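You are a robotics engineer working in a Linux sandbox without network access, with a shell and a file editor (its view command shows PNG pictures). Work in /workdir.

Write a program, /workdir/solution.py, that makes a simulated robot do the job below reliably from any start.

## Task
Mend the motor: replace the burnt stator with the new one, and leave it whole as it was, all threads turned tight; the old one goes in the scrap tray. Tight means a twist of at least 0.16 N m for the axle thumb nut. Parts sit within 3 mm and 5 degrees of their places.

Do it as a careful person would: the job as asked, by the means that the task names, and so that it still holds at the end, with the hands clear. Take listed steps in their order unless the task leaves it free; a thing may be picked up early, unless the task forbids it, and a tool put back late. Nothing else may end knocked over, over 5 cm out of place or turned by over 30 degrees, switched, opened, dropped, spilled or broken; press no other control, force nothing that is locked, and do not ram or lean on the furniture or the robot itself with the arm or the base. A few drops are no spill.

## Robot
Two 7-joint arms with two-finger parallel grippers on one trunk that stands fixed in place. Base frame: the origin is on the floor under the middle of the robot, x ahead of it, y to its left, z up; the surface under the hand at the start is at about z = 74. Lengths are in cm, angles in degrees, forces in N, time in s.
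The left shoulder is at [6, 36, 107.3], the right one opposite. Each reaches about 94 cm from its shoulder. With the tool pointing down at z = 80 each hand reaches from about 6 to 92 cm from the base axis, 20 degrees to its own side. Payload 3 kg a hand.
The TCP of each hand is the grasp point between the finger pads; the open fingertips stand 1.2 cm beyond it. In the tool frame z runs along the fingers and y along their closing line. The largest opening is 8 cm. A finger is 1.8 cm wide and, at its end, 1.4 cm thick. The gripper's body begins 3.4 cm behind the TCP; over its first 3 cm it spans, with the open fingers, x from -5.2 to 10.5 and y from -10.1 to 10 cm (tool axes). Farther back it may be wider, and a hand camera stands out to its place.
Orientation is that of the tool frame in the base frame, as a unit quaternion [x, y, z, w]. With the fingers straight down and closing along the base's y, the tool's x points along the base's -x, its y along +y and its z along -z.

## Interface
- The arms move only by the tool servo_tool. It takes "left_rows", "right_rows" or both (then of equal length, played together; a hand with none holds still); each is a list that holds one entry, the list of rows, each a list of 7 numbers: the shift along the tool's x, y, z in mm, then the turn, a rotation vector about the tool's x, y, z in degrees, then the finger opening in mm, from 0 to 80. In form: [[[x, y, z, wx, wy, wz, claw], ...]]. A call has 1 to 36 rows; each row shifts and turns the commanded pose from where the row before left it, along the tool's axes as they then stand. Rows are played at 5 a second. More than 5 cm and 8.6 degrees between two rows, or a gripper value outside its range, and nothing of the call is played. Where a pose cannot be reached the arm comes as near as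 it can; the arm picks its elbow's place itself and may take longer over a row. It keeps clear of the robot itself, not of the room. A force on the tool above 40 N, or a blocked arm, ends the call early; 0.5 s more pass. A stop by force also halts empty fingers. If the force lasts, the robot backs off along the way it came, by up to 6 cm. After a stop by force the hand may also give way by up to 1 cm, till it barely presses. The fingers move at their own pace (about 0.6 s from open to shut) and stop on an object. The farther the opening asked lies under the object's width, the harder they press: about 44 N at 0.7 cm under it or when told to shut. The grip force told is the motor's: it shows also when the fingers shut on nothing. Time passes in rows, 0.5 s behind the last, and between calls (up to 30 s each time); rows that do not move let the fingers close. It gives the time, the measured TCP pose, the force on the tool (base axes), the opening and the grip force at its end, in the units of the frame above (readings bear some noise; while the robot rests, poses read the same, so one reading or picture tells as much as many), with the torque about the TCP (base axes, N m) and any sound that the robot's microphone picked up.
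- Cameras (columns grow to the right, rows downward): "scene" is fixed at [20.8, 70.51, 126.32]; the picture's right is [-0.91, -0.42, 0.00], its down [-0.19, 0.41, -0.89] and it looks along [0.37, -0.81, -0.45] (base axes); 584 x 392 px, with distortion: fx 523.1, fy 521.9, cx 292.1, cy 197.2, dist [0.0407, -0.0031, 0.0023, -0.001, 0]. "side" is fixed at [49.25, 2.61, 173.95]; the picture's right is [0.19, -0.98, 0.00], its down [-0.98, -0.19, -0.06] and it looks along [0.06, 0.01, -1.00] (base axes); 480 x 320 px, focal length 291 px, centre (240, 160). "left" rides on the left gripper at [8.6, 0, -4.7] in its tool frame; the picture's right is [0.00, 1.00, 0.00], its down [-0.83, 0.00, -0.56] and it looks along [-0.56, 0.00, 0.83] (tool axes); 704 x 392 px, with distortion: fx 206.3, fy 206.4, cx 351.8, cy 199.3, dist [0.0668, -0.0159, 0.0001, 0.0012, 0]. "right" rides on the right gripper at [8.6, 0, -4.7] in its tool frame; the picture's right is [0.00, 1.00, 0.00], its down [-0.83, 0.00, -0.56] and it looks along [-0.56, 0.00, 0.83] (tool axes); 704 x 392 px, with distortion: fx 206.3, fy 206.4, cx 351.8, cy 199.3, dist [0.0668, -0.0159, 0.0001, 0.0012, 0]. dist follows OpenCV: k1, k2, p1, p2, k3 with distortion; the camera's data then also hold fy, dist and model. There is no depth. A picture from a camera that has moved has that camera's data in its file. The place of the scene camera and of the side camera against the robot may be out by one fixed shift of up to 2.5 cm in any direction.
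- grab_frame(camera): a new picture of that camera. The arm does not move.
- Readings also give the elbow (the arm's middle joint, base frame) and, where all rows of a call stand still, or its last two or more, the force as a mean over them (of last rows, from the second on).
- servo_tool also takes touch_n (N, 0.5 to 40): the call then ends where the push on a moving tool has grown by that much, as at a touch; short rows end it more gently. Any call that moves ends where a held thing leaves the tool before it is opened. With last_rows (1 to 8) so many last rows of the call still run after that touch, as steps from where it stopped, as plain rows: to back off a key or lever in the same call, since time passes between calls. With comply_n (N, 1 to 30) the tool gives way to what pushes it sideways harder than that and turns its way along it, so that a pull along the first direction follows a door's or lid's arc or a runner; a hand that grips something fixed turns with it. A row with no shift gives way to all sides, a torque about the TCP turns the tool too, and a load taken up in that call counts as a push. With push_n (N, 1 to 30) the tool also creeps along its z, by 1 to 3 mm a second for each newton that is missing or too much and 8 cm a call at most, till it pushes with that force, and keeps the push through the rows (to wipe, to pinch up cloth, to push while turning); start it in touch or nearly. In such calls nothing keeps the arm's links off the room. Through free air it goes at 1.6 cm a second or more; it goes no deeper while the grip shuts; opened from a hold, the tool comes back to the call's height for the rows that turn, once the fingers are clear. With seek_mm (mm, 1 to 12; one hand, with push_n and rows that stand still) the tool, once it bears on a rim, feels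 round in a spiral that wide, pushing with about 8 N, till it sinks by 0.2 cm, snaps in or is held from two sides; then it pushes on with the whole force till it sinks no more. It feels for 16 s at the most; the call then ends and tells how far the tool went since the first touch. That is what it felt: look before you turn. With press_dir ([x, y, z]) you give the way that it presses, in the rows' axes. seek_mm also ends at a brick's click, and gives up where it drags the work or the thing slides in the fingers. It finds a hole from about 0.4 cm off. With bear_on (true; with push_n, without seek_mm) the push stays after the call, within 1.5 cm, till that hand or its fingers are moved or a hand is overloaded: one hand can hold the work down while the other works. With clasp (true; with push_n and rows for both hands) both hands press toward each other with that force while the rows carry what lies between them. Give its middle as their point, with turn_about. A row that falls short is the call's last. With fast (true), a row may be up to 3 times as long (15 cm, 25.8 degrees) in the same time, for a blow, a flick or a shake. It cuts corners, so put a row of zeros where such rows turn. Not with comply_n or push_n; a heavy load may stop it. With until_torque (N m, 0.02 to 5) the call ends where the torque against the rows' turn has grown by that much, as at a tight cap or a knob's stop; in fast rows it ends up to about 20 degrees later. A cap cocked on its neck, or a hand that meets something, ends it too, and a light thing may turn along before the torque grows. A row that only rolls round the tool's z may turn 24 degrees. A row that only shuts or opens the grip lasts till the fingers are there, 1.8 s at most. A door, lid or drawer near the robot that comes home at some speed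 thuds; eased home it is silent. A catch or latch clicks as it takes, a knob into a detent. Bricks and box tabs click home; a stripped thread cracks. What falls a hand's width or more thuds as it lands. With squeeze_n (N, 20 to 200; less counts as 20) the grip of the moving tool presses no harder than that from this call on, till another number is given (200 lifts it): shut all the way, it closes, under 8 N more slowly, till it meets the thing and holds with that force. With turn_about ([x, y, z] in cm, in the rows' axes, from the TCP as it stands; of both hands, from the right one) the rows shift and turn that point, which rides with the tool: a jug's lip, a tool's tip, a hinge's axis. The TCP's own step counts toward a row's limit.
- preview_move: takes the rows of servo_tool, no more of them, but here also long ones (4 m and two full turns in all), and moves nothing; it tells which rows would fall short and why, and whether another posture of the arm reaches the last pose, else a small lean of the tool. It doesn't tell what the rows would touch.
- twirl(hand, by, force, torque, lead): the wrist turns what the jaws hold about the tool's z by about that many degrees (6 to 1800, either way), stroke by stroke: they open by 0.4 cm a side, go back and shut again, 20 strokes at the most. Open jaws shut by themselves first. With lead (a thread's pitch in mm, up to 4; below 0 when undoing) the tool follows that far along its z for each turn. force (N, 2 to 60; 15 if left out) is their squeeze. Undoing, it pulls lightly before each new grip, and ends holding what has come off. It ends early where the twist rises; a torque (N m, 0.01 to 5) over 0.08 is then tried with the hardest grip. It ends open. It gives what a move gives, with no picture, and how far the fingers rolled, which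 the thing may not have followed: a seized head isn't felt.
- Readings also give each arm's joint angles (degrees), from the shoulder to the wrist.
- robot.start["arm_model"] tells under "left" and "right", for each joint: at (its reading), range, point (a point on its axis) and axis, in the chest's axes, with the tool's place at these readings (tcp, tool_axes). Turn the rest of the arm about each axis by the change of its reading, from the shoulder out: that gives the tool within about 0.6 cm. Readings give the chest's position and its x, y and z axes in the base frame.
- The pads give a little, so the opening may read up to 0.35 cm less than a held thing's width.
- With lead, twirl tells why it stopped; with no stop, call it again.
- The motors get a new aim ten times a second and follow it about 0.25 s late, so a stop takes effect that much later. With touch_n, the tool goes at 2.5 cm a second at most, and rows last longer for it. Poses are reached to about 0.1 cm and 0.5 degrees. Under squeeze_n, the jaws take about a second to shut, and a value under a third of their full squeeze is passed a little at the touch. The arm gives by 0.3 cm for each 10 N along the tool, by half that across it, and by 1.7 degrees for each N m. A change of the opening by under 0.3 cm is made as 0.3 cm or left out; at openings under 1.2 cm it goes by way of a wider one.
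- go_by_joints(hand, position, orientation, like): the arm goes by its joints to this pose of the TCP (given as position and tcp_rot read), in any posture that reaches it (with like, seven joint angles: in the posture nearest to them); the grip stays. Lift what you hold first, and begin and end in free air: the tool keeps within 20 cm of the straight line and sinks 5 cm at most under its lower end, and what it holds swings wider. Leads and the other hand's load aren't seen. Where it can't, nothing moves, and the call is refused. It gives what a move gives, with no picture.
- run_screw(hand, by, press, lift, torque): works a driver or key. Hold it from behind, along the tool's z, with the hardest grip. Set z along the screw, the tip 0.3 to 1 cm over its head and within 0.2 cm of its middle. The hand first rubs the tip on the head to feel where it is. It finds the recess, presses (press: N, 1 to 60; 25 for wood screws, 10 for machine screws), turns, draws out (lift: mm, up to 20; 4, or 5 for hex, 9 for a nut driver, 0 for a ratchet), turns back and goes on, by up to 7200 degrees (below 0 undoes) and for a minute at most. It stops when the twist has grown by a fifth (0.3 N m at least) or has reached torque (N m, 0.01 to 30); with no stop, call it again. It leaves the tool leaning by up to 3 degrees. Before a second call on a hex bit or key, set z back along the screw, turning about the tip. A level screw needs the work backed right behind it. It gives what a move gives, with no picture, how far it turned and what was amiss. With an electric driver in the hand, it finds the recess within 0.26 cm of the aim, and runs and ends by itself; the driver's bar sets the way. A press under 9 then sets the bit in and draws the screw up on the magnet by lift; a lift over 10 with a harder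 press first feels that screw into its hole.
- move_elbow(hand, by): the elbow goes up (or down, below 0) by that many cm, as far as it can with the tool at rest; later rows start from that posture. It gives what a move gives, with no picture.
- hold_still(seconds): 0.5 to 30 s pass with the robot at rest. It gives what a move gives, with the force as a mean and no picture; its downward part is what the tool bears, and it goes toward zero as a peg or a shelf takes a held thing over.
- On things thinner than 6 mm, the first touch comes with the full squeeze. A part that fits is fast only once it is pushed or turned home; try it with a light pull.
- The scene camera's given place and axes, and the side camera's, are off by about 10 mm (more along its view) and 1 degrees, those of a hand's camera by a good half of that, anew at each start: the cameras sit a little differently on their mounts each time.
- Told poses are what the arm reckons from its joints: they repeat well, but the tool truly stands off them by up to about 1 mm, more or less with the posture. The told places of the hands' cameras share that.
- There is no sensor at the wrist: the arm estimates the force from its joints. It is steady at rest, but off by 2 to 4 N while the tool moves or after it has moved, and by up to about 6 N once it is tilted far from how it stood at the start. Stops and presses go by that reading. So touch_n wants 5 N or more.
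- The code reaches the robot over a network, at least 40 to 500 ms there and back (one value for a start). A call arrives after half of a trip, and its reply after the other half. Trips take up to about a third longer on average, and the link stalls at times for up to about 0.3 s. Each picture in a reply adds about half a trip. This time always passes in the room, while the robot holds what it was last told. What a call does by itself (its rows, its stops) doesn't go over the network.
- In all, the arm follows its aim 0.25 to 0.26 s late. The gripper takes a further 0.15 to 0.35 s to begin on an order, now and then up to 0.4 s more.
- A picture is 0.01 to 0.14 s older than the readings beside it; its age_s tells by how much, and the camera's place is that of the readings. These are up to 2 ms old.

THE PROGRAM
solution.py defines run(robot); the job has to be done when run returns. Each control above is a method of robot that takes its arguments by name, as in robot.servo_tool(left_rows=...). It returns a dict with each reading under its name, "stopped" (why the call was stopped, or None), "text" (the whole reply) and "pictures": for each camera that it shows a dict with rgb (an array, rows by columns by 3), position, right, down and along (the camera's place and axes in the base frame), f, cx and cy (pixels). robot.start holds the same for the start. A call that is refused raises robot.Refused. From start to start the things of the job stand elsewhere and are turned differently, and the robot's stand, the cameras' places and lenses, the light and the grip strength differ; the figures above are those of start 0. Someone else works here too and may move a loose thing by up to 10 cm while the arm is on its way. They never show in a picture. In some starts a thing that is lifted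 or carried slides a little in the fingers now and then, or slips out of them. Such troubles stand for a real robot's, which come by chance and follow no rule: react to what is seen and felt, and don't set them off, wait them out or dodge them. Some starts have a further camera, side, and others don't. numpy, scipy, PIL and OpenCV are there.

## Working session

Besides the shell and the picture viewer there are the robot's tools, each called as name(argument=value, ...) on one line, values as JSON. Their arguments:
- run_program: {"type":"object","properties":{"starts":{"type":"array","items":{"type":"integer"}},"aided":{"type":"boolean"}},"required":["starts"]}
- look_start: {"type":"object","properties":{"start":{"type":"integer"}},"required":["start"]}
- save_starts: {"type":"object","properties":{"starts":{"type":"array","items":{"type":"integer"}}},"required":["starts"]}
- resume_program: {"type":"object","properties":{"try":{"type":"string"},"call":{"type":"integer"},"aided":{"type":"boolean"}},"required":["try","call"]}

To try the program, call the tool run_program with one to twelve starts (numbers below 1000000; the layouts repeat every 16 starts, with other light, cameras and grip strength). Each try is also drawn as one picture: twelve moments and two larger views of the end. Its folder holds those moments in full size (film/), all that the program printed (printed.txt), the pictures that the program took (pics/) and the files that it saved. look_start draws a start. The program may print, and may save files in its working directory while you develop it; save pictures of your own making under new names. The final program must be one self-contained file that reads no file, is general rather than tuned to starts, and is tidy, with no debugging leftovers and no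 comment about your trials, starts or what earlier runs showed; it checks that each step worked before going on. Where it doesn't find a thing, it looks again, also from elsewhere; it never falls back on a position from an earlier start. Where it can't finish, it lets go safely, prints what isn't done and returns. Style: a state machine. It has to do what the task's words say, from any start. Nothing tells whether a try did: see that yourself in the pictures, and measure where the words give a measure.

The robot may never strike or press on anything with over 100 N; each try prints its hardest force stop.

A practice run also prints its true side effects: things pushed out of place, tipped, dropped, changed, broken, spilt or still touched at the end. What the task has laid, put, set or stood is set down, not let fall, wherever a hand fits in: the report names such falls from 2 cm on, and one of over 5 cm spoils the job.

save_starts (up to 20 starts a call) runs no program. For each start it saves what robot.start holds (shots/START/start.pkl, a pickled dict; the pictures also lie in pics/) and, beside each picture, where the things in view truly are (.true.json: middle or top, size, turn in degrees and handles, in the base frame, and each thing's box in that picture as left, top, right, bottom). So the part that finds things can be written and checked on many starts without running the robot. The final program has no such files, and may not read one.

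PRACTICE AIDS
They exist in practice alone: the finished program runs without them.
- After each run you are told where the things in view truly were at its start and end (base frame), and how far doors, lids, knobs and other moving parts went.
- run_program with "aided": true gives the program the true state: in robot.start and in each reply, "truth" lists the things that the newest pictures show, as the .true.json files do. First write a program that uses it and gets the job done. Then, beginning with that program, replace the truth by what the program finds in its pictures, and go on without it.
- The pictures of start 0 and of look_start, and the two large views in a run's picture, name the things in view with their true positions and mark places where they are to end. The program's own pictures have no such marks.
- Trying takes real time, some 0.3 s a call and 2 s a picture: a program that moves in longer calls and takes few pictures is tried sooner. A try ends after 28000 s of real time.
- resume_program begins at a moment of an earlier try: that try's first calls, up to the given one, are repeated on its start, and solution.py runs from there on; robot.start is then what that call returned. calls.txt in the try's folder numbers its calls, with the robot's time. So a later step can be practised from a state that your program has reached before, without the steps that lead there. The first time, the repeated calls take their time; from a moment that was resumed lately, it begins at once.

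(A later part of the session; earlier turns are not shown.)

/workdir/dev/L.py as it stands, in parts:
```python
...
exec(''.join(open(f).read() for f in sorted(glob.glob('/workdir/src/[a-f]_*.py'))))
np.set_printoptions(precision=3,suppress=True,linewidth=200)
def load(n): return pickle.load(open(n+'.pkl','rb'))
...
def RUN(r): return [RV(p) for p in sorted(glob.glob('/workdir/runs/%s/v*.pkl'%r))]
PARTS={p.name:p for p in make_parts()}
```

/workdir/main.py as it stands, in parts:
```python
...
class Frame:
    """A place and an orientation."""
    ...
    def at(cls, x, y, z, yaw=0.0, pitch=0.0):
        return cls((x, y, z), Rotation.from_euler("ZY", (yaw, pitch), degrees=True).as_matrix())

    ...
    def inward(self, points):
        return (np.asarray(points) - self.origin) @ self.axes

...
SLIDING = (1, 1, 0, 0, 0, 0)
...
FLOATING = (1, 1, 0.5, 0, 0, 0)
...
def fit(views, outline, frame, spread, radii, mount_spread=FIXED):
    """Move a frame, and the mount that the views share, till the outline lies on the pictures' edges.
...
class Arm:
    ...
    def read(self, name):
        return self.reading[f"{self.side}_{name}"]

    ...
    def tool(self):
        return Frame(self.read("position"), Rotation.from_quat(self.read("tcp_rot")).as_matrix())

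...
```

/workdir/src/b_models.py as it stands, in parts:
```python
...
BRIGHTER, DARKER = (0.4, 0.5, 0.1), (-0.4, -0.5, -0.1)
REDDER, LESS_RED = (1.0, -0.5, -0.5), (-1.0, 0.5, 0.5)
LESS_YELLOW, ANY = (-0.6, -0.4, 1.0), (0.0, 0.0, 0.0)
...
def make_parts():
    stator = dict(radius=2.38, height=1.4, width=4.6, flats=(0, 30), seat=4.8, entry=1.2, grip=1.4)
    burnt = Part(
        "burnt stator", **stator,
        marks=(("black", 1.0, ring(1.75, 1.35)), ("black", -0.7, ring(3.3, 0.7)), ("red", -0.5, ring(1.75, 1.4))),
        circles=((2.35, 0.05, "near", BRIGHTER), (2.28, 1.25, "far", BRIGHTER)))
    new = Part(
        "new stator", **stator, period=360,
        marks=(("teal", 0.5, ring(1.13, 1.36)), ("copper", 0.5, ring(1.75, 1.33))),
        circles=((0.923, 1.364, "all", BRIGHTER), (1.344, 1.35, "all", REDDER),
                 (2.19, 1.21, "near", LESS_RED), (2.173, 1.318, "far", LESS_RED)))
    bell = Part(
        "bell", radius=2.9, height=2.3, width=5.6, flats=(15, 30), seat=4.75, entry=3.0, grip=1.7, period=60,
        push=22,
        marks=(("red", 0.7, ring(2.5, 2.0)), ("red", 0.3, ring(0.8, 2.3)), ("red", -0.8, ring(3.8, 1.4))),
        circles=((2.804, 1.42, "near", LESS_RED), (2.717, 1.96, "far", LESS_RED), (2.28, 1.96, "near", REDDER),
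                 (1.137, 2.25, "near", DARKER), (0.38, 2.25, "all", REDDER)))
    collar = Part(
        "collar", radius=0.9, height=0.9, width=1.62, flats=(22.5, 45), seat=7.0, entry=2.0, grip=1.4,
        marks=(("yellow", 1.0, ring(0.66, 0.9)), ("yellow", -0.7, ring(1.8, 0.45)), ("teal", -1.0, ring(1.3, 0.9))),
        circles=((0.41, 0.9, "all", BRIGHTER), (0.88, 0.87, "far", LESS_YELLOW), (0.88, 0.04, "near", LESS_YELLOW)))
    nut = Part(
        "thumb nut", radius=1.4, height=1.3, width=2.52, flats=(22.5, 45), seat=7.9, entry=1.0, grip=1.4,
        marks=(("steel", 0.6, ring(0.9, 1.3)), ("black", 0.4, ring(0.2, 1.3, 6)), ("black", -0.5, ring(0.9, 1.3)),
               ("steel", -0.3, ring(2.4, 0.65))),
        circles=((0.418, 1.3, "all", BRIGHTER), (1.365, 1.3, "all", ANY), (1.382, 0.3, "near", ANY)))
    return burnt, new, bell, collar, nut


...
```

```bash
cd /workdir; for s in 1 2 3 4 5 6 7 8 9 10 12 14; do echo "== $s"; grep -n "Setback\|END\|left the tool" runs/011_start$s/printed.txt | cut -c1-170 | head -5; done; cat runs/011_start2/printed.txt | cut -c1-230
```

```text
== 1
22:      [109] stopped in row 9 (right hand): the held thing left the tool; the commanded pose is now the measured one 
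23:Setback in 'park' (bell): it slipped from the fingers
39:      [157] stopped in row 8 (right hand): the held thing left the tool; the commanded pose is now the measured one 
40:Setback in 'fit_on' (new stator): it slipped from the fingers
87:Setback in 'screw_down' (thumb nut): it is not between the fingers
== 2
73:END calls 272 t 538 cpu 11
== 3
57:Setback in 'pick' (collar): it is not between the fingers
61:Setback in 'pick' (collar): it is not between the fingers
65:Setback in 'pick' (collar): it is not between the fingers
69:Setback in 'pick' (collar): it is not between the fingers
73:Setback in 'pick' (collar): it is not between the fingers
== 4
81:END calls 276 t 544 cpu 12
== 5
81:Setback in 'screw_down' (thumb nut): it is not tight on its seat
95:END calls 330 t 626 cpu 15
== 6
119:END calls 377 t 782 cpu 18
== 7
93:END calls 334 t 619 cpu 13
== 8
23:      [112] stopped in row 7 (right hand): the held thing left the tool; the commanded pose is now the measured one 
24:Setback in 'park' (bell): it slipped from the fingers
35:Setback in 'find' (bell): the arm fell short of its pose
46:Setback in 'find' (bell): the arm fell short of its pose
57:Setback in 'find' (bell): the arm fell short of its pose
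== 9
12:Setback in 'park' (thumb nut): something lies under it
17:Setback in 'park' (thumb nut): something lies under it
22:Setback in 'park' (thumb nut): something lies under it
27:Setback in 'park' (thumb nut): something lies under it
32:Setback in 'park' (thumb nut): something lies under it
== 10
125:END calls 401 t 722 cpu 21
== 12
11:      [82] stopped in row 4 (right hand): the held thing left the tool; the commanded pose is now the measured one 
12:Setback in 'unscrew' (thumb nut): it slipped from the fingers
110:END calls 377 t 716 cpu 15
== 14
87:Setback in 'screw_down' (thumb nut): it is not tight on its seat
101:END calls 361 t 671 cpu 13
[0 t0] survey 
[4 t4] measure 
   tray v020 True [72.09  7.83 73.94] y1.4 T [([72.0, 8.0], -90.0)]
   stand [ 70.47 -15.97  73.94] y-0.0 tray [72.09  7.83 73.94] y1.4 leaflet [ 92.1  -14.5   73.94] y-2.0 right [ 0.19  0.02  0.02 -0.3  -0.32  0.15] range [-86, 119]
[20 t40] find new stator
   spot v023 new stator [ 61.52 -16.48  73.94] y38.2 T ([61.5, -16.5], 74.0, 129.0, 0)
[23 t44] unscrew thumb nut
   threaded False h 8.65
[75 t150] park thumb nut
   parking [56.41 -5.97 75.33  0.    0.16] 4.52
   spot v083 thumb nut [56.42 -5.95 73.94] y-113.2 T ([56.5, -6.0], 74.0, 157.0, 0)
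[83 t164] pick collar
   grasp [ 70.47 -15.97  82.34  22.49   0.  ] 3.62 right
[89 t176] park collar
   parking [ 58.45 -27.97  75.33   0.    -0.04] 3.62
   spot v096 collar [ 58.39 -27.92  73.94] y-23.0 T ([58.5, -28.0], 74.0, -112.0, 0)
[96 t188] pick bell
   grasp [ 70.47 -15.97  80.39  14.99   0.  ] 7.6 right
      [102]  ['heard: pop']
[102 t200] park bell
   parking [ 70.49 -35.97  75.63   0.     0.  ] 7.6
   spot v109 bell [ 70.49 -35.99  73.94] y14.1 T ([70.5, -36.0], 74.0, -105.0, 0)
[109 t212] pick burnt stator
   grasp [ 70.47 -15.97  80.14  -0.01   0.  ] 6.6 right
[116 t226] scrap burnt stator
   tray v118 True [72.19  7.93 73.94] y0.2 T [([72.0, 8.0], -90.0)]
   tray v126 True [72.14  8.03 73.94] y0.2 T [([72.0, 8.0], -90.0)]
   spot v126 burnt stator [70.55  7.74 74.34] y1.4 T ([70.6, 7.7], 74.4, -89.0, 0)
[126 t243] pick new stator
   grasp [ 61.52 -16.48  75.34 -21.75   0.  ] 6.6 right
   spot v129 new stator [ 61.51 -16.46  73.94] y38.7 T ([61.5, -16.5], 74.0, 129.0, 0)
[138 t261] fit_on new stator
   load v141 True [0.   0.   1.39] -> [-0.03  0.08  1.37] turn -1.0 [ 70.41 -15.94  84.21] y-178.9 T ([70.4, -15.9], 84.2, -90.0, 0) stand d [ 0.02 -0.03] 0.79 yaw 120 gap 4.62
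   feel True at [ 70.56 -16.04  80.15] under 4.84 F [-2.8, -2.5, 2.1]
   spot v149 new stator [ 70.5  -15.99  78.77] y178.3 T ([70.5, -16.0], 78.8, -91.0, 0)
[149 t281] pick bell
   grasp [ 70.49 -35.99  75.64  -0.89   0.  ] 7.6 right
   spot v152 bell [ 70.48 -35.98  73.94] y14.1 T ([70.5, -36.0], 74.0, -105.0, 0)
[161 t301] fit_on bell
   load v164 True [-0.05  0.    1.7 ] -> [0.04 0.05 1.66] turn -0.4 [ 70.39 -15.9   84.3 ] y0.2 T ([70.5, -16.0], 84.3, -119.0, 1) stand d [-0.    0.02] 0.80 yaw -15 gap 5.59
   feel False at [ 70.42 -16.    83.08] under 7.48 F [0.3, 0.5, -2.5]
   feel False at [ 70.59 -16.03  83.27] under 7.67 F [0.1, -1.0, -2.9]
   feel True at [ 70.38 -15.93  80.48] under 4.88 F [0.7, -0.4, 3.1]
      [179]  ['heard: snap']
   spot v182 bell [ 70.45 -15.96  78.66] y6.0 T ([70.5, -16.0], 78.7, -119.0, 0)
[182 t335] pick collar
   grasp [ 58.39 -27.92  75.34  -0.47   0.  ] 3.62 right
   spot v186 collar [ 58.43 -27.94  73.94] y-23.0 T ([58.5, -28.0], 74.0, -112.0, 0)
[194 t352] fit_on collar
   load v197 True [0.05 0.   1.41] -> [0.02 0.04 1.39] turn 0.0 [ 70.5  -15.87  84.27] y-14.7 T ([70.5, -15.9], 84.4, -104.0, 0) stand d [0.01 0.01] 0.86 yaw 7 gap 1.61
   feel True at [ 70.5  -16.    82.33] under 7.00 F [-0.3, 1.0, 2.5]
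   spot v202 collar [ 70.45 -15.96  81.05] y-15.1 T ([70.5, -16.0], 81.0, -105.0, 0)
[202 t366] pick thumb nut
   grasp [56.42 -5.95 75.34 -0.72  0.  ] 4.52 right
   spot v205 thumb nut [56.42 -5.97 73.94] y-113.2 T ([56.5, -6.0], 74.0, 157.0, 0)
[211 t379] fit_on thumb nut
   load v214 True [-0.01  0.    1.35] -> [-0.24  0.07  1.46] turn 0.0 [ 70.32 -15.76  84.14] y6.7 T ([70.5, -15.9], 84.3, -83.0, 0) stand d [ 0.01 -0.02] 0.77 yaw 119 gap 2.54
   feel False at [ 70.62 -16.11  84.21] under 8.81 F [-0.4, -0.9, 0.2]
[220 t394] start_thread thumb nut
   threaded True h 8.58
[224 t400] screw_down thumb nut
      [259] stopped in row 10 (right hand): the torque grew by the amount asked; the commanded pose is now the measured on 
   turn stopped h 7.90 gap 2.54 M [-0.09, 0.07, 0.07]
      [262] the twist at the wrist rose to the torque asked for 
   resists True ['fingers rolled: 1.0']
      [264] the twist at the wrist rose to the torque asked for 
   resists True ['fingers rolled: 1.0']
   spot v267 thumb nut [ 70.42 -16.    81.84] y161.4 T ([70.5, -16.0], 81.9, -109.0, 0)
[267 t525] inspect thumb nut
   tray v270 True [72.11  8.02 73.94] y0.0 T [([72.0, 8.0], -90.0)]
   spot v270 burnt stator [70.51  7.78 74.34] y1.4 T ([70.6, 7.7], 74.4, -89.0, 0)
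The motor is mended: new stator in, nut tight, burnt stator in the tray.
END calls 272 t 538 cpu 11
```

```bash
cd /workdir; cat dev/t6.py | head -60; for s in 1 2 3 4 5 6 7 9 10 12 14; do echo "== $s"; grep -A12 "fit_on thumb nut" runs/011_start$s/printed.txt | grep "load\|feel\|threaded" | cut -c1-150 | head -6; done
```

```text
exec(open('dev/L.py').read()); exec(open('dev/dims.py').read())
S={k:[] for k in PARTS}; H={k:[] for k in PARTS}; A={k:[] for k in PARTS}
for s in [1,2,3,4,5,6,7,9,10,12,14]:
    vs=RUN('011_start%d'%s)
    for a,b in zip(vs,vs[1:]):
        if a.state==b.state=='pick' and a.part==b.part and 3.9<a.tool.origin[2]-b.tool.origin[2]<4.5 and b.tool.origin[2]<76:
            p=PARTS[a.part]; f=Frame.at(*b.tool.origin[:2],b.stand.origin[2]); f,q=fit([a,b],p.outline,f,SLIDING,(4,2,1.5)); S[p.name].append(([a,b],f))
        if a.state=='fit_on' and a.held is not None: H[a.part].append(a)
        if a.state=='fit_on' and a.held is None: A[a.part].append(a)
pickle.dump((S,H,A),open('tmp/sets011.pkl','wb'))
ims=[]
for n in ['thumb nut','collar','bell']:
    p=PARTS[n]; print(n,len(S[n]))
    C,F=dims(p.circles,S[n]); ol=lambda eye:[circle_edge(*c,eye) for c in C]
    k={'thumb nut':4,'collar':5,'bell':2}[n]
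    for (vs,_),f in list(zip(S[n],F))[:2]: ims+=[show(v,ol,f,k) for v in vs]
    for v in H[n][:2]: ims.append(show(v,ol,v.tool@v.held,k))
    for v in A[n][:3]: ims.append(show(v,ol,Frame.at(*v.stand.origin[:2],v.stand.origin[2]+p.seat),k))
tile(ims)
== 1
   load v265 True [-0.03  0.    1.37] -> [-0.26  0.07  1.53] turn 0.0 [70.37 -5.9  84.18] y9.7 T ([70.5, -6.0], 84.3, -80.0, 0) stand d [ 0.01 -0.01] 
   feel False at [70.75 -6.26 84.36] under 8.82 F [-0.7, 0.6, 0.0]
   threaded False h 8.58
== 2
   load v214 True [-0.01  0.    1.35] -> [-0.24  0.07  1.46] turn 0.0 [ 70.32 -15.76  84.14] y6.7 T ([70.5, -15.9], 84.3, -83.0, 0) stand d [ 0.01 -0.
   feel False at [ 70.62 -16.11  84.21] under 8.81 F [-0.4, -0.9, 0.2]
   threaded True h 8.58
== 3
== 4
   load v224 True [0.   0.   1.47] -> [-0.08 -0.03  1.52] turn 0.0 [ 65.48 -10.84  84.13] y8.3 T ([65.5, -10.9], 84.3, -81.0, 0) stand d [ 0.03 -0.01]
   feel True at [ 65.52 -11.08  84.07] under 8.63 F [-4.8, -1.5, 5.0]
   threaded True h 8.58
== 5
   load v241 True [0.04 0.   1.39] -> [-0.24 -0.01  1.5 ] turn 0.0 [70.28 -0.71 84.16] y12.2 T ([70.4, -0.9], 84.3, -78.0, 0) stand d [0.02 0.01] 0.76
   feel True at [70.53 -1.05 84.03] under 8.58 F [-1.3, 3.9, 3.3]
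   threaded True h 8.58
== 6
   load v310 True [-0.03  0.    1.38] -> [-0.21 -0.03  1.48] turn 0.0 [75.49 -5.77 84.19] y9.5 T ([75.5, -5.9], 84.3, -80.0, 0) stand d [ 0.03 -0.01] 
   feel True at [75.62 -6.12 84.23] under 8.78 F [-2.6, -1.4, 4.1]
   threaded True h 8.58
== 7
   load v260 True [-0.    0.    1.41] -> [-0.18  0.06  1.52] turn 0.0 [75.37 -0.94 84.14] y10.9 T ([75.5, -1.0], 84.3, -79.0, 0) stand d [-0.01  0.01]
   feel False at [75.54 -1.11 83.99] under 8.57 F [-0.4, 1.0, -1.0]
   threaded True h 8.58
== 9
   load v258 True [0.01 0.   1.45] -> [-0.07  0.02  1.5 ] turn 0.0 [ 50.38 -11.04  84.21] y12.0 T ([50.5, -11.1], 84.3, -78.0, 0) stand d [-0.01 -0.02
   feel False at [ 50.5  -11.07  84.16] under 8.67 F [1.4, 0.2, 0.6]
   threaded True h 8.58
== 10
   load v333 True [-0.    0.    1.42] -> [-0.06 -0.08  1.51] turn 0.0 [75.52  4.   84.19] y-169.7 T ([75.5, 4.0], 84.3, 100.0, 1) stand d [ 0.   -0.01
   feel True at [75.46  3.94 84.07] under 8.61 F [-2.1, 1.4, 4.2]
   threaded True h 8.58
== 12
   load v279 True [-0.    0.    1.39] -> [-0.2  -0.03  1.47] turn 0.0 [ 80.51 -10.73  84.18] y-173.6 T ([80.6, -11.0], 84.2, -84.0, 0) stand d [ 0.02 
   feel False at [ 80.71 -11.09  84.45] under 8.92 F [-0.9, -0.7, 0.9]
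   feel False at [ 80.53 -10.99  84.16] under 8.63 F [-1.9, 0.7, 0.9]
   threaded True h 8.58
== 14
   load v273 True [-0.01  0.    1.41] -> [-0.15 -0.04  1.51] turn 0.0 [ 75.44 -10.78  84.13] y7.8 T ([75.6, -11.1], 84.3, -82.0, 0) stand d [-0.01  0.
   feel True at [ 75.44 -10.92  83.98] under 8.56 F [-3.7, 4.8, 0.7]
   threaded True h 8.58
```

```bash
cd /workdir; python3 - <<'P'
import json,glob
for s in range(16):
    fs=glob.glob('shots/%d/**/*side*.true.json'%s,recursive=True)+glob.glob('shots/%d/**/*scene*.true.json'%s,recursive=True)
    if not fs: print(s,'none'); continue
    d=json.load(open(fs[0])); L=d if isinstance(d,list) else d.get('things') or d
    print(s,[(o['name'][:9],o.get('yaw')) for o in L if isinstance(o,dict) and 'yaw' in o])
P
sed -n 175,182p runs/011_start2/calls.txt | cut -c1-260; sed -n 170,190p runs/011_start4/calls.txt | cut -c1-260
```

```text
0 [('new stato', 106.0), ('brass col', -90.0), ('motor bel', -90.0), ('axle thum', -90.0), ('burnt sta', -90.0), ('scrap tra', -90.0), ('scrap tra', -90.0)]
1 [('new stato', -9.0), ('brass col', -90.0), ('motor bel', -90.0), ('axle thum', -90.0), ('burnt sta', -90.0), ('scrap tra', -90.0), ('scrap tra', -90.0)]
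2 [('new stato', 129.0), ('brass col', -90.0), ('motor bel', -90.0), ('axle thum', -90.0), ('burnt sta', -90.0), ('scrap tra', -90.0), ('scrap tra', -90.0)]
3 [('new stato', 105.0), ('brass col', -90.0), ('motor bel', -90.0), ('axle thum', -90.0), ('burnt sta', -90.0), ('scrap tra', -90.0), ('scrap tra', -90.0)]
4 [('new stato', 91.0), ('brass col', -90.0), ('motor bel', -90.0), ('axle thum', -90.0), ('burnt sta', -90.0), ('scrap tra', -90.0), ('scrap tra', -90.0), ('leaflet', -88.0)]
5 [('new stato', 10.0), ('brass col', -90.0), ('motor bel', -90.0), ('axle thum', -90.0), ('burnt sta', -90.0), ('scrap tra', -90.0), ('scrap tra', -90.0)]
6 [('new stato', 30.0), ('brass col', -90.0), ('motor bel', -90.0), ('axle thum', -90.0), ('burnt sta', -90.0), ('scrap tra', -90.0), ('scrap tra', -90.0)]
7 [('new stato', -60.0), ('brass col', -90.0), ('motor bel', -90.0), ('axle thum', -90.0), ('burnt sta', -90.0), ('scrap tra', -90.0), ('scrap tra', -90.0)]
8 [('new stato', -94.0), ('brass col', -90.0), ('motor bel', -90.0), ('axle thum', -90.0), ('burnt sta', -90.0), ('scrap tra', -90.0), ('scrap tra', -90.0)]
9 [('new stato', 78.0), ('brass col', -90.0), ('motor bel', -90.0), ('axle thum', -90.0), ('burnt sta', -90.0), ('scrap tra', -90.0), ('scrap tra', -90.0), ('leaflet', -103.0)]
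10 [('new stato', 164.0), ('brass col', -90.0), ('motor bel', -90.0), ('axle thum', -90.0), ('burnt sta', -90.0), ('scrap tra', 89.0), ('scrap tra', 89.0)]
11 [('new stato', -4.0), ('brass col', -90.0), ('motor bel', -90.0), ('axle thum', -90.0), ('burnt sta', -90.0), ('scrap tra', -90.0), ('scrap tra', -90.0)]
12 [('new stato', -126.0), ('brass col', -90.0), ('motor bel', -90.0), ('axle thum', -90.0), ('burnt sta', -90.0), ('scrap tra', -90.0), ('leaflet', -93.0), ('scrap tra', -90.0)]
13 [('new stato', -98.0), ('brass col', -90.0), ('motor bel', -90.0), ('axle thum', -90.0), ('burnt sta', -90.0), ('scrap tra', -90.0), ('scrap tra', -90.0)]
14 [('new stato', 171.0), ('brass col', -90.0), ('motor bel', -90.0), ('axle thum', -90.0), ('burnt sta', -90.0), ('scrap tra', -90.0), ('scrap tra', -90.0)]
15 [('new stato', 102.0), ('brass col', -90.0), ('motor bel', -90.0), ('axle thum', -90.0), ('burnt sta', -90.0), ('scrap tra', -90.0), ('scrap tra', -90.0)]
175 319.6 s servo_tool
176 320.7 s servo_tool
177 327.3 s servo_tool
178 328.7 s servo_tool
179 331.4 s servo_tool
180 333.5 s servo_tool
181 335.4 s servo_tool
182 335.6 s grab_frame
170 310.3 s servo_tool
171 313.3 s servo_tool
172 314.4 s servo_tool
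173 314.6 s grab_frame
174 316.3 s servo_tool
175 317.4 s servo_tool
176 318.4 s servo_tool
177 320.5 s servo_tool
178 322.1 s servo_tool
179 323.2 s servo_tool
180 324.3 s servo_tool
181 325.4 s servo_tool
182 327.2 s servo_tool
183 328.8 s servo_tool
184 329.9 s servo_tool
185 336.4 s servo_tool
186 337.7 s servo_tool
187 340.4 s servo_tool
188 341.7 s servo_tool
189 343.6 s servo_tool
190 343.8 s grab_frame
```

```bash
cd /workdir; python3 - <<'P'
import re
s=open('src/b_models.py').read()
s=s.replace('''        circles=((2.804, 1.42, "near", LESS_RED), (2.717, 1.96, "far", LESS_RED), (2.28, 1.96, "near", REDDER),
                 (1.137, 2.25, "near", DARKER), (0.38, 2.25, "all", REDDER)))''','''        circles=((2.806, 1.44, "near", LESS_RED), (2.698, 2.009, "far", LESS_RED), (2.317, 2.035, "near", REDDER),
                 (1.125, 2.284, "near", DARKER), (0.361, 2.275, "all", REDDER)))''')
s=s.replace('''        circles=((0.41, 0.9, "all", BRIGHTER), (0.88, 0.87, "far", LESS_YELLOW), (0.88, 0.04, "near", LESS_YELLOW)))''','''        circles=((0.399, 0.871, "all", BRIGHTER), (0.872, 0.848, "far", LESS_YELLOW),
                 (0.858, -0.014, "near", LESS_YELLOW)))''')
s=s.replace('''        circles=((0.418, 1.3, "all", BRIGHTER), (1.365, 1.3, "all", ANY), (1.382, 0.3, "near", ANY)))''','''        circles=((0.402, 1.274, "all", BRIGHTER), (1.358, 1.271, "all", ANY), (1.381, 0.289, "near", ANY)))''')
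open('src/b_models.py','w').write(s)
P
cat > dev/t7.py <<'P'
exec(open('dev/L.py').read())
for n in ['thumb nut','collar','bell','new stator']:
    p=PARTS[n]; print(n)
    for s in [1,2,3,4,5,6,7,9,10,12,14]:
        vs=RUN('011_start%d'%s)
        for i,v in enumerate(vs):
            if v.state=='fit_on' and v.held is not None and v.part==n:
                g=v.tool@v.held; out=[]
                a,b=vs[i-2],vs[i-1]
                tri=None
                if a.state==b.state=='pick' and b.tool.origin[2]<76:
                    f=Frame.at(*b.tool.origin[:2],b.stand.origin[2]); f1,q=fit([b],p.outline,f,SLIDING,(7,4,2.5,1.5)); f2,q=fit([a,b],p.outline,f,FLOATING,(4,2.5,1.5))
                    tri=(b.tool.inward(f1.origin),b.tool.inward(f2.origin))
                for sp in (FLOATING,SLIDING):
                    f,q=fit([v],p.outline,g,sp,(7,4,2.5,1.5)); out.append('%s %.2f'%(v.tool.inward(f.origin),q))
                print(' ',s,v.held.origin,'grasp',tri and tri[0],tri and tri[1],'| float',out[0],'| slide',out[1])
P
sed -i 's/precision=3/precision=2/' dev/L.py; python3 dev/t7.py
```

```text
thumb nut
  1 [-0.03  0.    1.37] grasp [-0.09 -0.03  1.38] [-0.03 -0.02  1.35] | float [-0.19  0.07  1.46] 0.82 | slide [-0.05  0.07  1.37] 0.75
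  2 [-0.01  0.    1.35] grasp [0.04 0.02 1.34] [-0.07  0.03  1.4 ] | float [-0.17  0.07  1.4 ] 0.83 | slide [-0.1   0.07  1.35] 0.77
  4 [0.   0.   1.47] grasp [-0.02  0.06  1.35] [0.01 0.05 1.33] | float [-0.01 -0.02  1.47] 0.80 | slide [-0.02 -0.02  1.47] 0.81
  5 [0.04 0.   1.39] grasp [0.02 0.05 1.4 ] [0.01 0.05 1.41] | float [-0.16 -0.    1.43] 0.85 | slide [-0.1  -0.    1.39] 0.81
  6 [-0.03  0.    1.38] grasp [-0.07  0.04  1.38] [-0.07  0.03  1.39] | float [-0.15 -0.03  1.42] 0.80 | slide [-0.09 -0.03  1.38] 0.79
  7 [-0.    0.    1.41] grasp [-0.01  0.    1.42] [-0.01  0.01  1.42] | float [-0.11  0.06  1.45] 0.83 | slide [-0.04  0.05  1.41] 0.80
  9 [0.01 0.   1.45] grasp [-0.01 -0.03  1.34] [-0.02 -0.03  1.34] | float [-0.01  0.02  1.44] 0.81 | slide [-0.03  0.02  1.45] 0.80
  10 [-0.    0.    1.42] grasp [0.02 0.   1.45] [-0.    0.    1.46] | float [ 0.03 -0.08  1.43] 0.85 | slide [ 0.05 -0.08  1.42] 0.86
  12 [-0.    0.    1.39] grasp [-0.06 -0.01  1.39] [-0.01 -0.    1.36] | float [-0.12 -0.02  1.4 ] 0.82 | slide [-0.09 -0.02  1.39] 0.82
  14 [-0.01  0.    1.41] grasp [-0.03 -0.    1.42] [-0.02 -0.01  1.41] | float [-0.08 -0.04  1.45] 0.85 | slide [-0.02 -0.04  1.41] 0.80
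collar
  1 [-0.01  0.    1.39] grasp [-0.02 -0.03  1.4 ] [-0.06 -0.02  1.43] | float [-0.03  0.    1.35] 0.96 | slide [-0.09  0.01  1.39] 0.95
  2 [0.05 0.   1.41] grasp [0.07 0.01 1.39] [-0.05  0.01  1.46] | float [0.04 0.04 1.35] 0.82 | slide [-0.06  0.03  1.41] 0.84
  3 [0.03 0.   1.36] grasp [0.01 0.02 1.35] [0.02 0.01 1.33] | float [0.01 0.07 1.31] 1.00 | slide [-0.05  0.08  1.36] 1.00
  4 [-0.    0.    1.41] grasp [-0.06 -0.03  1.41] [-0.   -0.03  1.38] | float [-0.07  0.06  1.41] 1.00 | slide [-0.07  0.06  1.41] 1.00
  5 [-0.02  0.    1.39] grasp [-0.01 -0.03  1.4 ] [-0.11 -0.03  1.46] | float [-0.01  0.02  1.42] 1.00 | slide [0.03 0.02 1.39] 0.98
  6 [0.01 0.   1.39] grasp [ 0.04 -0.02  1.41] [-0.03 -0.02  1.45] | float [0.01 0.04 1.38] 1.00 | slide [-0.01  0.04  1.39] 0.98
  7 [-0.08  0.    1.39] grasp [-0.12 -0.06  1.4 ] [-0.03 -0.06  1.35] | float [-0.1  -0.01  1.37] 0.96 | slide [-0.14 -0.01  1.39] 0.96
  7 [0.04 0.   1.46] grasp None None | float [-0.07 -0.04  1.6 ] 1.00 | slide [ 0.15 -0.05  1.46] 0.91
  9 [0.  0.  1.4] grasp [-0.03  0.04  1.4 ] [-0.03  0.03  1.4 ] | float [-0.08 -0.03  1.37] 1.00 | slide [-0.13 -0.03  1.4 ] 1.00
  10 [0.02 0.   1.38] grasp [-0.03  0.    1.37] [-0.02 -0.    1.36] | float [-0.02 -0.02  1.41] 1.00 | slide [ 0.04 -0.02  1.38] 1.00
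  10 [0.03 0.   1.39] grasp None None | float [-0.01 -0.03  1.77] 1.00 | slide [ 0.57 -0.03  1.39] 0.44
  10 [0.04 0.   1.38] grasp None None | float [ 0.  -0.   1.8] 1.00 | slide [ 0.55 -0.02  1.38] 0.29
  10 [0.01 0.   1.41] grasp [-0.01 -0.    1.43] [-0.   -0.    1.43] | float [-0.07  0.01  1.41] 1.00 | slide [-0.07  0.01  1.41] 1.00
  12 [0.   0.   1.37] grasp [0.01 0.   1.37] [-0.05  0.    1.4 ] | float [-0.04  0.05  1.39] 1.00 | slide [0.   0.05 1.37] 1.00
  14 [-0.03  0.    1.42] grasp [-0.1  -0.01  1.4 ] [-0.02 -0.01  1.35] | float [-0.05  0.04  1.41] 0.98 | slide [-0.07  0.04  1.42] 0.98
  14 [0.02 0.   1.31] grasp None None | float [0.01 0.07 1.38] 1.00 | slide [0.12 0.07 1.31] 0.98
bell
  1 [0.03 0.   1.7 ] grasp [ 0.06 -0.01  1.66] [ 0.06 -0.01  1.66] | float [ 0.51 -0.02  1.5 ] 0.11 | slide [ 0.07 -0.1   1.7 ] 0.10
  1 [0.04 0.   1.6 ] grasp [0.07 0.03 1.73] [0.04 0.03 1.75] | float [ 0.08 -0.    1.6 ] 0.88 | slide [ 0.07 -0.    1.6 ] 0.87
  2 [-0.05  0.    1.7 ] grasp [-0.03 -0.02  1.7 ] [-0.02 -0.02  1.69] | float [0.02 0.05 1.7 ] 0.94 | slide [0.02 0.05 1.7 ] 0.93
  3 [0.02 0.   1.74] grasp [ 0.05 -0.02  1.75] [ 0.03 -0.02  1.76] | float [0.05 0.04 1.75] 0.87 | slide [0.07 0.04 1.74] 0.86
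  4 [-0.03  0.    1.69] grasp [-0.    0.05  1.7 ] [0.01 0.05 1.69] | float [0.04 0.02 1.67] 0.90 | slide [0.01 0.02 1.69] 0.87
  5 [-0.02  0.    1.71] grasp [0.03 0.03 1.72] [0.01 0.02 1.73] | float [0.1  0.03 1.7 ] 0.94 | slide [0.08 0.03 1.71] 0.94
  6 [-0.02  0.    1.7 ] grasp [0.03 0.08 1.72] [0.01 0.06 1.73] | float [0.06 0.04 1.71] 0.94 | slide [0.08 0.04 1.7 ] 0.95
  7 [0.01 0.   1.68] grasp [ 0.04 -0.01  1.69] [0.02 0.   1.7 ] | float [ 0.07 -0.04  1.66] 0.94 | slide [ 0.04 -0.03  1.68] 0.93
  9 [0.   0.   1.69] grasp [-0.01 -0.04  1.69] [ 0.03 -0.03  1.67] | float [ 0.04 -0.06  1.65] 0.87 | slide [-0.02 -0.05  1.69] 0.70
  10 [0.   0.   1.69] grasp [0.01 0.01 1.7 ] [0.02 0.02 1.7 ] | float [0.06 0.01 1.68] 0.84 | slide [0.05 0.01 1.69] 0.84
  12 [-0.    0.    1.72] grasp [-0.01  0.    1.74] [ 0.01 -0.    1.73] | float [0.03 0.06 1.7 ] 0.91 | slide [-0.    0.06  1.72] 0.87
  14 [-0.02  0.    1.68] grasp [0.01 0.   1.68] [0.02 0.01 1.67] | float [0.08 0.02 1.69] 0.95 | slide [0.09 0.02 1.68] 0.96
new stator
  1 [-0.03  0.    1.41] grasp [-0.01  0.02  1.42] [-0.04  0.01  1.44] | float [-0.05  0.02  1.42] 0.89 | slide [-0.03  0.02  1.41] 0.91
  2 [0.   0.   1.39] grasp [0.03 0.08 1.4 ] [0.05 0.08 1.39] | float [-0.03  0.08  1.37] 0.95 | slide [-0.06  0.08  1.39] 0.92
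  3 [0.06 0.   1.37] grasp [0.01 0.01 1.39] [0.01 0.   1.39] | float [ 0.02 -0.04  1.32] 0.83 | slide [-0.06 -0.05  1.37] 0.81
  4 [0.03 0.   1.39] grasp [-0.   0.   1.4] [0.01 0.   1.39] | float [ 0.04 -0.01  1.34] 0.89 | slide [-0.05 -0.02  1.39] 0.89
  5 [0.03 0.   1.35] grasp [0.09 0.09 1.34] [-0.03  0.08  1.4 ] | float [ 0.11 -0.04  1.35] 0.92 | slide [ 0.11 -0.04  1.35] 0.91
  6 [-0.03  0.    1.4 ] grasp [ 0.   -0.02  1.43] [-0.01 -0.03  1.43] | float [-0.03 -0.    1.42] 0.92 | slide [ 0.01 -0.    1.4 ] 0.92
  6 [0.03 0.   1.37] grasp [-0.   -0.04  1.36] [ 0.01 -0.03  1.35] | float [-0.03  0.    1.37] 0.93 | slide [-0.03  0.    1.37] 0.93
  6 [-0.03  0.    1.34] grasp [0.03 0.01 1.35] [-0.05  0.    1.39] | float [-0.05  0.04  1.34] 0.89 | slide [-0.06  0.04  1.34] 0.89
  7 [-0.06  0.    1.39] grasp [-0.1  -0.01  1.39] [-0.05 -0.01  1.36] | float [-0.09 -0.06  1.39] 0.90 | slide [-0.09 -0.06  1.39] 0.91
  9 [-0.03  0.    1.38] grasp [-0.05 -0.02  1.4 ] [ 0.09 -0.01  1.33] | float [-0.03 -0.04  1.32] 0.89 | slide [-0.15 -0.04  1.38] 0.71
  10 [0.02 0.   1.42] grasp [-0.1  -0.02  1.43] [0.11 0.01 1.32] | float [-0.03 -0.01  1.39] 0.91 | slide [-0.08 -0.01  1.42] 0.92
  12 [-0.03  0.    1.43] grasp [-0.04  0.02  1.42] [-0.06  0.02  1.43] | float [-0.09  0.03  1.43] 0.88 | slide [-0.1   0.03  1.43] 0.87
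  14 [-0.    0.    1.38] grasp [ 0.   -0.03  1.37] [ 0.02 -0.03  1.36] | float [ 0.01 -0.05  1.34] 0.85 | slide [-0.05 -0.05  1.38] 0.86
```

```bash
cd /workdir; cat > dev/x_seek.py <<'P'
import numpy as np
from scipy.spatial.transform import Rotation as R
np.set_printoptions(precision=2,suppress=True)
def run(robot):
    st={'r':robot.start}
    P=lambda:np.array(st['r']['right_position']); 
    def go(p,step=1.0,rest=1,**k):
        d=R.from_quat(st['r']['right_tcp_rot']).inv().apply(np.array(p)-st['aim']); n=max(1,int(np.ceil(np.linalg.norm(d)/step)))
        st['r']=robot.servo_tool(right_rows=[[[*(np.round(d*10/n,2)).tolist(),0,0,0,48.0]]*n+[[0,0,0,0,0,0,48.0]]*rest],**k)
        st['aim']=P() if st['r']['stopped'] else np.array(p,float)
        return st['r']['stopped']
    st['r']=robot.servo_tool(right_rows=[[[0,0,0,0,0,0,48.0]]]); st['aim']=P(); print(P())
    c=np.array([70.42,-15.96,83.9])
    for F in (6,12):
      for off in [(0,0),(.1,0),(.2,0),(-.1,0),(-.2,0),(0,.1),(0,.2),(0,-.1),(0,-.2)]:
        p=c+(*off,0); go(p)
        for _ in range(2):
            e=p-P(); go(st['aim']+e)
        a=P(); q=st['aim'].copy()
        s=go(q-(0,0,1.8),0.12,0,touch_n=F)
        print(F,off,a,'->',P(),bool(s),st['r']['right_wrist_force'],st['r']['right_finger_gap'])
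        go((*st['aim'][:2],83.9),0.5)
    for off in [(.2,0),(-.25,0.1),(0,.3)]:
        p=c+(*off,-0.3); go(p); t=st['r']['time']
        st['r']=robot.servo_tool(right_rows=[[[0,0,0,0,0,0,48.0]]*3],push_n=8,seek_mm=4); st['aim']=P()
        print('seek',off,P(),st['r']['time']-t,st['r']['text'][:600])
        go((*st['aim'][:2],83.9),0.5)
P
cp dev/x_seek.py solution.py
```

```text
(no output)
```

resume_program(try="011_start2", call=164)

```text
start 2: the program ran to its end; ended at 477 s after 100 calls; force stops 0; side effects: lm bell is still touched; picture: runs/012_start2/film.png
truly, at the start (base frame, cm): new stator middle [61.5, -16.5, 74.7], turned 129.0 degrees; brass collar middle [70.5, -16.0, 81.5], turned -90.0 degrees; motor bell middle [70.5, -16.0, 79.9], turned -90.0 degrees; axle thumb nut middle [70.5, -16.0, 82.6], turned -90.0 degrees; burnt stator middle [70.5, -16.0, 79.5], turned -90.0 degrees; scrap tray top [72.0, 8.0, 74.4], turned -90.0 degrees; scrap tray middle [72.0, 8.0, 75.5], turned -90.0 degrees
truly, at the end (base frame, cm): new stator middle [70.5, -16.0, 79.5], turned -91.0 degrees; brass collar middle [58.5, -28.0, 74.4], turned -112.0 degrees; motor bell middle [70.5, -16.0, 83.4], turned -119.0 degrees; axle thumb nut middle [56.5, -6.0, 74.6], turned 157.0 degrees; burnt stator middle [70.6, 7.7, 75.1], turned -89.0 degrees; scrap tray top [72.0, 8.0, 74.4], turned -90.0 degrees; scrap tray middle [72.0, 8.0, 75.5], turned -90.0 degrees; leaflet middle [100.6, -14.8, 87.3], turned -90.0 degrees
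0) [ 70.37 -15.95  83.95] -> [ 70.38 -15.98  82.08] False [-0.3, 1.6, -1.1] 5.59
12 (-0.2, 0) [ 70.18 -15.95  83.88] -> [ 70.36 -15.98  82.14] False [5.4, 2.0, 0.7] 5.59
12 (0, 0.1) [ 70.37 -15.85  83.9 ] -> [ 70.41 -15.92  83.15] True [1.0, 0.1, -3.6] 5.59
12 (0, 0.2) [ 70.4  -15.79  83.87] -> [ 70.46 -15.86  83.2 ] True [-0.2, 0.1, -1.7] 5.59
12 (0, -0.1) [ 70.42 -16.06  83.92] -> [ 70.37 -15.99  82.23] False [3.8, 4.1, -1.0] 5.59
12 (0, -0.2) [ 70.4  -16.16  83.92] -> [ 70.41 -16.02  83.15] True [-1.1, 3.1, -3.1] 5.59
seek (0.2, 0) [ 70.42 -15.98  80.45] 7.399999999999977 time: 452.2
left_position: [36.93, 36.03, 107.95]
left_tcp_rot: [0.0, 1.0, 0.0, 0.0]
left_wrist_force: [0.4, -1.0, 0.7]
left_mean force: [0.26, -1.32, 0.81]
left_moment: [0.19, -0.04, -0.1]
left_finger_gap: 8.0
left_grasp_force: 0.1
left_joint angles: [5.3, -45.2, -4.8, 157.2, -3.7, 68.0, 3.3]
left_elbow: [-10.5, 38.22, 135.39]
right_position: [70.42, -15.98, 80.45]
right_tcp_rot: [0.132, 0.991, -0.002, 0.001]
right_wrist_force: [-1.1, 0.5, -1.6]
right_mean force: [-0.19, 0.4, 2.45]
right_moment: [-0.14, 0.01, 0.0]
right_finger_gap: 5.59
right_grasp_force: 36.3
right_joint angles: [11.3, 42.8,
seek (-0.25, 0.1) [ 70.38 -15.94  80.46] 10.299999999999955 time: 465.9
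left_position: [36.93, 36.04, 107.95]
left_tcp_rot: [0.0, 1.0, 0.0, 0.0]
left_wrist_force: [1.4, -1.2, 0.3]
left_mean force: [0.42, -0.86, 0.64]
left_moment: [0.19, 0.05, -0.11]
left_finger_gap: 8.0
left_grasp_force: 0.2
left_joint angles: [5.3, -45.2, -4.8, 157.2, -3.7, 68.0, 3.3]
left_elbow: [-10.5, 38.22, 135.39]
right_position: [70.38, -15.94, 80.46]
right_tcp_rot: [0.132, 0.991, -0.002, 0.001]
right_wrist_force: [-1.3, -0.2, -1.0]
right_mean force: [1.49, -0.62, 2.78]
right_moment: [-0.12, -0.04, 0.21]
right_finger_gap: 5.59
right_grasp_force: 36.0
right_joint angles: [11.6, 4
seek (0, 0.3) [ 70.42 -15.96  80.47] 5.800000000000011 time: 475.0
left_position: [36.94, 36.03, 107.95]
left_tcp_rot: [0.0, 1.0, 0.0, 0.0]
left_wrist_force: [0.9, -0.5, 0.4]
left_mean force: [0.91, -0.8, 0.11]
left_moment: [0.09, 0.0, -0.08]
left_finger_gap: 8.0
left_grasp_force: 0.0
left_joint angles: [5.3, -45.2, -4.8, 157.2, -3.7, 68.0, 3.3]
left_elbow: [-10.5, 38.22, 135.39]
right_position: [70.42, -15.96, 80.47]
right_tcp_rot: [0.132, 0.991, -0.002, 0.002]
right_wrist_force: [-0.8, 1.0, -0.9]
right_mean force: [-1.04, 0.02, 2.26]
right_moment: [-0.19, -0.05, 0.14]
right_finger_gap: 5.59
right_grasp_force: 35.3
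right_joint angles: [11.8, 42.7
```

```bash
cd /workdir; head -19 runs/012_start2/printed.txt; grep -v "^left_\|^right_" runs/012_start2/printed.txt | tail -22 | cut -c1-200
```

```text
[ 70.4  -15.97  85.95]
6 (0, 0) [ 70.42 -15.95  83.9 ] -> [ 70.38 -15.95  82.09] False [0.7, -1.2, -2.1] 5.59
6 (0.1, 0) [ 70.52 -15.96  83.89] -> [ 70.49 -15.94  83.21] True [-0.2, -1.7, -3.3] 5.59
6 (0.2, 0) [ 70.58 -16.01  83.98] -> [ 70.56 -15.98  83.26] True [-1.1, -0.3, -2.0] 5.59
6 (-0.1, 0) [ 70.29 -15.96  83.89] -> [ 70.35 -15.95  83.1 ] True [2.1, -1.2, -2.0] 5.59
6 (-0.2, 0) [ 70.14 -16.02  83.9 ] -> [ 70.17 -16.01  83.32] True [0.7, -1.4, -2.0] 5.59
6 (0, 0.1) [ 70.44 -15.87  83.96] -> [ 70.44 -15.91  83.2 ] True [-0.4, -2.9, -1.6] 5.59
6 (0, 0.2) [ 70.36 -15.78  83.9 ] -> [ 70.38 -15.86  83.2 ] True [0.8, -1.8, -1.0] 5.59
6 (0, -0.1) [ 70.36 -16.08  83.91] -> [ 70.39 -16.    82.48] True [2.5, -0.4, -1.4] 5.59
6 (0, -0.2) [ 70.49 -16.13  83.89] -> [ 70.46 -16.09  83.22] True [1.3, -1.2, -0.5] 5.59
12 (0, 0) [ 70.45 -15.91  83.93] -> [ 70.44 -15.98  82.06] False [0.0, -0.5, -1.1] 5.59
12 (0.1, 0) [ 70.49 -15.9   83.89] -> [ 70.44 -15.96  83.14] True [-1.0, 0.1, -1.2] 5.59
12 (0.2, 0) [ 70.62 -15.87  83.92] -> [ 70.66 -15.91  83.32] True [0.4, -0.3, -0.5] 5.59
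12 (-0.1, 0) [ 70.37 -15.95  83.95] -> [ 70.38 -15.98  82.08] False [-0.3, 1.6, -1.1] 5.59
12 (-0.2, 0) [ 70.18 -15.95  83.88] -> [ 70.36 -15.98  82.14] False [5.4, 2.0, 0.7] 5.59
12 (0, 0.1) [ 70.37 -15.85  83.9 ] -> [ 70.41 -15.92  83.15] True [1.0, 0.1, -3.6] 5.59
12 (0, 0.2) [ 70.4  -15.79  83.87] -> [ 70.46 -15.86  83.2 ] True [-0.2, 0.1, -1.7] 5.59
12 (0, -0.1) [ 70.42 -16.06  83.92] -> [ 70.37 -15.99  82.23] False [3.8, 4.1, -1.0] 5.59
12 (0, -0.2) [ 70.4  -16.16  83.92] -> [ 70.41 -16.02  83.15] True [-1.1, 3.1, -3.1] 5.59
[ 70.4  -15.97  85.95]
6 (0, 0) [ 70.42 -15.95  83.9 ] -> [ 70.38 -15.95  82.09] False [0.7, -1.2, -2.1] 5.59
6 (0.1, 0) [ 70.52 -15.96  83.89] -> [ 70.49 -15.94  83.21] True [-0.2, -1.7, -3.3] 5.59
6 (0.2, 0) [ 70.58 -16.01  83.98] -> [ 70.56 -15.98  83.26] True [-1.1, -0.3, -2.0] 5.59
6 (-0.1, 0) [ 70.29 -15.96  83.89] -> [ 70.35 -15.95  83.1 ] True [2.1, -1.2, -2.0] 5.59
6 (-0.2, 0) [ 70.14 -16.02  83.9 ] -> [ 70.17 -16.01  83.32] True [0.7, -1.4, -2.0] 5.59
6 (0, 0.1) [ 70.44 -15.87  83.96] -> [ 70.44 -15.91  83.2 ] True [-0.4, -2.9, -1.6] 5.59
6 (0, 0.2) [ 70.36 -15.78  83.9 ] -> [ 70.38 -15.86  83.2 ] True [0.8, -1.8, -1.0] 5.59
6 (0, -0.1) [ 70.36 -16.08  83.91] -> [ 70.39 -16.    82.48] True [2.5, -0.4, -1.4] 5.59
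6 (0, -0.2) [ 70.49 -16.13  83.89] -> [ 70.46 -16.09  83.22] True [1.3, -1.2, -0.5] 5.59
12 (0, 0) [ 70.45 -15.91  83.93] -> [ 70.44 -15.98  82.06] False [0.0, -0.5, -1.1] 5.59
12 (0.1, 0) [ 70.49 -15.9   83.89] -> [ 70.44 -15.96  83.14] True [-1.0, 0.1, -1.2] 5.59
12 (0.2, 0) [ 70.62 -15.87  83.92] -> [ 70.66 -15.91  83.32] True [0.4, -0.3, -0.5] 5.59
12 (-0.1, 0) [ 70.37 -15.95  83.95] -> [ 70.38 -15.98  82.08] False [-0.3, 1.6, -1.1] 5.59
12 (-0.2, 0) [ 70.18 -15.95  83.88] -> [ 70.36 -15.98  82.14] False [5.4, 2.0, 0.7] 5.59
12 (0, 0.1) [ 70.37 -15.85  83.9 ] -> [ 70.41 -15.92  83.15] True [1.0, 0.1, -3.6] 5.59
12 (0, 0.2) [ 70.4  -15.79  83.87] -> [ 70.46 -15.86  83.2 ] True [-0.2, 0.1, -1.7] 5.59
12 (0, -0.1) [ 70.42 -16.06  83.92] -> [ 70.37 -15.99  82.23] False [3.8, 4.1, -1.0] 5.59
12 (0, -0.2) [ 70.4  -16.16  83.92] -> [ 70.41 -16.02  83.15] True [-1.1, 3.1, -3.1] 5.59
seek (0.2, 0) [ 70.42 -15.98  80.45] 7.399999999999977 time: 452.2
seek (-0.25, 0.1) [ 70.38 -15.94  80.46] 10.299999999999955 time: 465.9
seek (0, 0.3) [ 70.42 -15.96  80.47] 5.800000000000011 time: 475.0
```

```bash
cd /workdir; cat > dev/x_seek2.py <<'P'
import numpy as np
from scipy.spatial.transform import Rotation as R
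np.set_printoptions(precision=2,suppress=True)
def run(robot):
    st={'r':robot.start}
    gap=robot.start.get('right_finger_gap')
    if gap is None: print(robot.start.keys())
    G=round((gap-0.8)*10,1)
    P=lambda:np.array(st['r']['right_position']); 
    def go(p,step=1.0,rest=1,**k):
        d=R.from_quat(st['r']['right_tcp_rot']).inv().apply(np.array(p)-st['aim']); n=max(1,int(np.ceil(np.linalg.norm(d)/step)))
        st['r']=robot.servo_tool(right_rows=[[[*(np.round(d*10/n,2)).tolist(),0,0,0,G]]*n+[[0,0,0,0,0,0,G]]*rest],**k)
        st['aim']=P() if st['r']['stopped'] else np.array(p,float)
        return st['r']['stopped']
    st['r']=robot.servo_tool(right_rows=[[[0,0,0,0,0,0,G]]]); st['aim']=P(); print(P())
    z={2:84.6,1:84.6,4:81.7}[int(gap)]
    c=np.array([70.48,-15.98,z])
    for off in [(0,0),(.2,0),(-.25,0.1),(0,.3),(.15,-.15),(-.1,-.3),(0.35,0.1)]:
        p=c+(*off,0); go(p); t=st['r']['time']; a=P()
        st['r']=robot.servo_tool(right_rows=[[[0,0,0,0,0,0,G]]*3],push_n=8,seek_mm=4); st['aim']=P()
        print('seek',off,a,P(),'%.1f'%(st['r']['time']-t),st['r']['stopped'],[l for l in st['r']['text'].split('\n') if not l.startswith(('left_','right_','time','chest'))])
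        go((*st['aim'][:2],z),0.5)
P
cp dev/x_seek2.py solution.py
```

```text
(no output)
```

resume_program(try="011_start2", call=214)

```text
start 2: the program ran to its end; ended at 446 s after 22 calls; force stops 0; side effects: lm nut is still touched; picture: runs/013_start2/film.png
truly, at the start (base frame, cm): new stator middle [61.5, -16.5, 74.7], turned 129.0 degrees; brass collar middle [70.5, -16.0, 81.5], turned -90.0 degrees; motor bell middle [70.5, -16.0, 79.9], turned -90.0 degrees; axle thumb nut middle [70.5, -16.0, 82.6], turned -90.0 degrees; burnt stator middle [70.5, -16.0, 79.5], turned -90.0 degrees; scrap tray top [72.0, 8.0, 74.4], turned -90.0 degrees; scrap tray middle [72.0, 8.0, 75.5], turned -90.0 degrees
truly, at the end (base frame, cm): new stator middle [70.5, -16.0, 79.5], turned -91.0 degrees; brass collar middle [70.5, -16.0, 81.5], turned -105.0 degrees; motor bell middle [70.5, -16.0, 79.9], turned -119.0 degrees; axle thumb nut middle [70.5, -16.0, 83.9], turned -83.0 degrees; burnt stator middle [70.6, 7.7, 75.1], turned -89.0 degrees; scrap tray top [72.0, 8.0, 74.4], turned -90.0 degrees; scrap tray middle [72.0, 8.0, 75.5], turned -90.0 degrees; leaflet middle [100.6, -14.8, 87.3], turned -90.0 degrees
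0.0, -140.0]", 'the right tool went since the first touch: [-0.16, -0.08, -0.25]', 'stopped in row 3 (right hand): it sank and bears again, or is held from two sides; the commanded pose is now the measured one']
seek (-0.25, 0.1) [ 70.27 -15.8   84.58] [ 70.51 -16.07  83.97] 7.5 stopped in row 3 (right hand): it sank and bears again, or is held from two sides; the commanded pose is now the measured one ["right joints allow a turn about the tool's z of: [250.0, -140.0]", 'the right tool went since the first touch: [0.23, -0.25, -0.3]', 'stopped in row 3 (right hand): it sank and bears again, or is held from two sides; the commanded pose is now the measured one']
seek (0, 0.3) [ 70.5  -15.66  84.59] [ 70.53 -16.04  83.97] 7.7 stopped in row 3 (right hand): it sank and bears again, or is held from two sides; the commanded pose is now the measured one ["right joints allow a turn about the tool's z of: [250.0, -140.0]", 'the right tool went since the first touch: [-0.01, -0.39, -0.3]', 'stopped in row 3 (right hand): it sank and bears again, or is held from two sides; the commanded pose is now the measured one']
seek (0.15, -0.15) [ 70.63 -16.14  84.6 ] [ 70.51 -16.06  83.98] 4.7 stopped in row 3 (right hand): it sank and bears again, or is held from two sides; the commanded pose is now the measured one ["right joints allow a turn about the tool's z of: [250.0, -140.0]", 'the right tool went since the first touch: [-0.1, 0.01, -0.21]', 'stopped in row 3 (right hand): it sank and bears again, or is held from two sides; the commanded pose is now the measured one']
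seek (-0.1, -0.3) [ 70.49 -16.29  84.58] [ 70.55 -16.11  84.  ] 5.1 stopped in row 3 (right hand): it sank and bears again, or is held from two sides; the commanded pose is now the measured one ["right joints allow a turn about the tool's z of: [250.0, -140.0]", 'the right tool went since the first touch: [0.06, 0.16, -0.28]', 'stopped in row 3 (right hand): it sank and bears again, or is held from two sides; the commanded pose is now the measured one']
seek (0.35, 0.1) [ 70.83 -15.9   84.49] [ 70.56 -16.11  83.99] 7.6 stopped in row 3 (right hand): it sank and bears again, or is held from two sides; the commanded pose is now the measured one ["right joints allow a turn about the tool's z of: [250.0, -140.0]", 'the right tool went since the first touch: [-0.28, -0.23, -0.3]', 'stopped in row 3 (right hand): it sank and bears again, or is held from two sides; the commanded pose is now the measured one']
```

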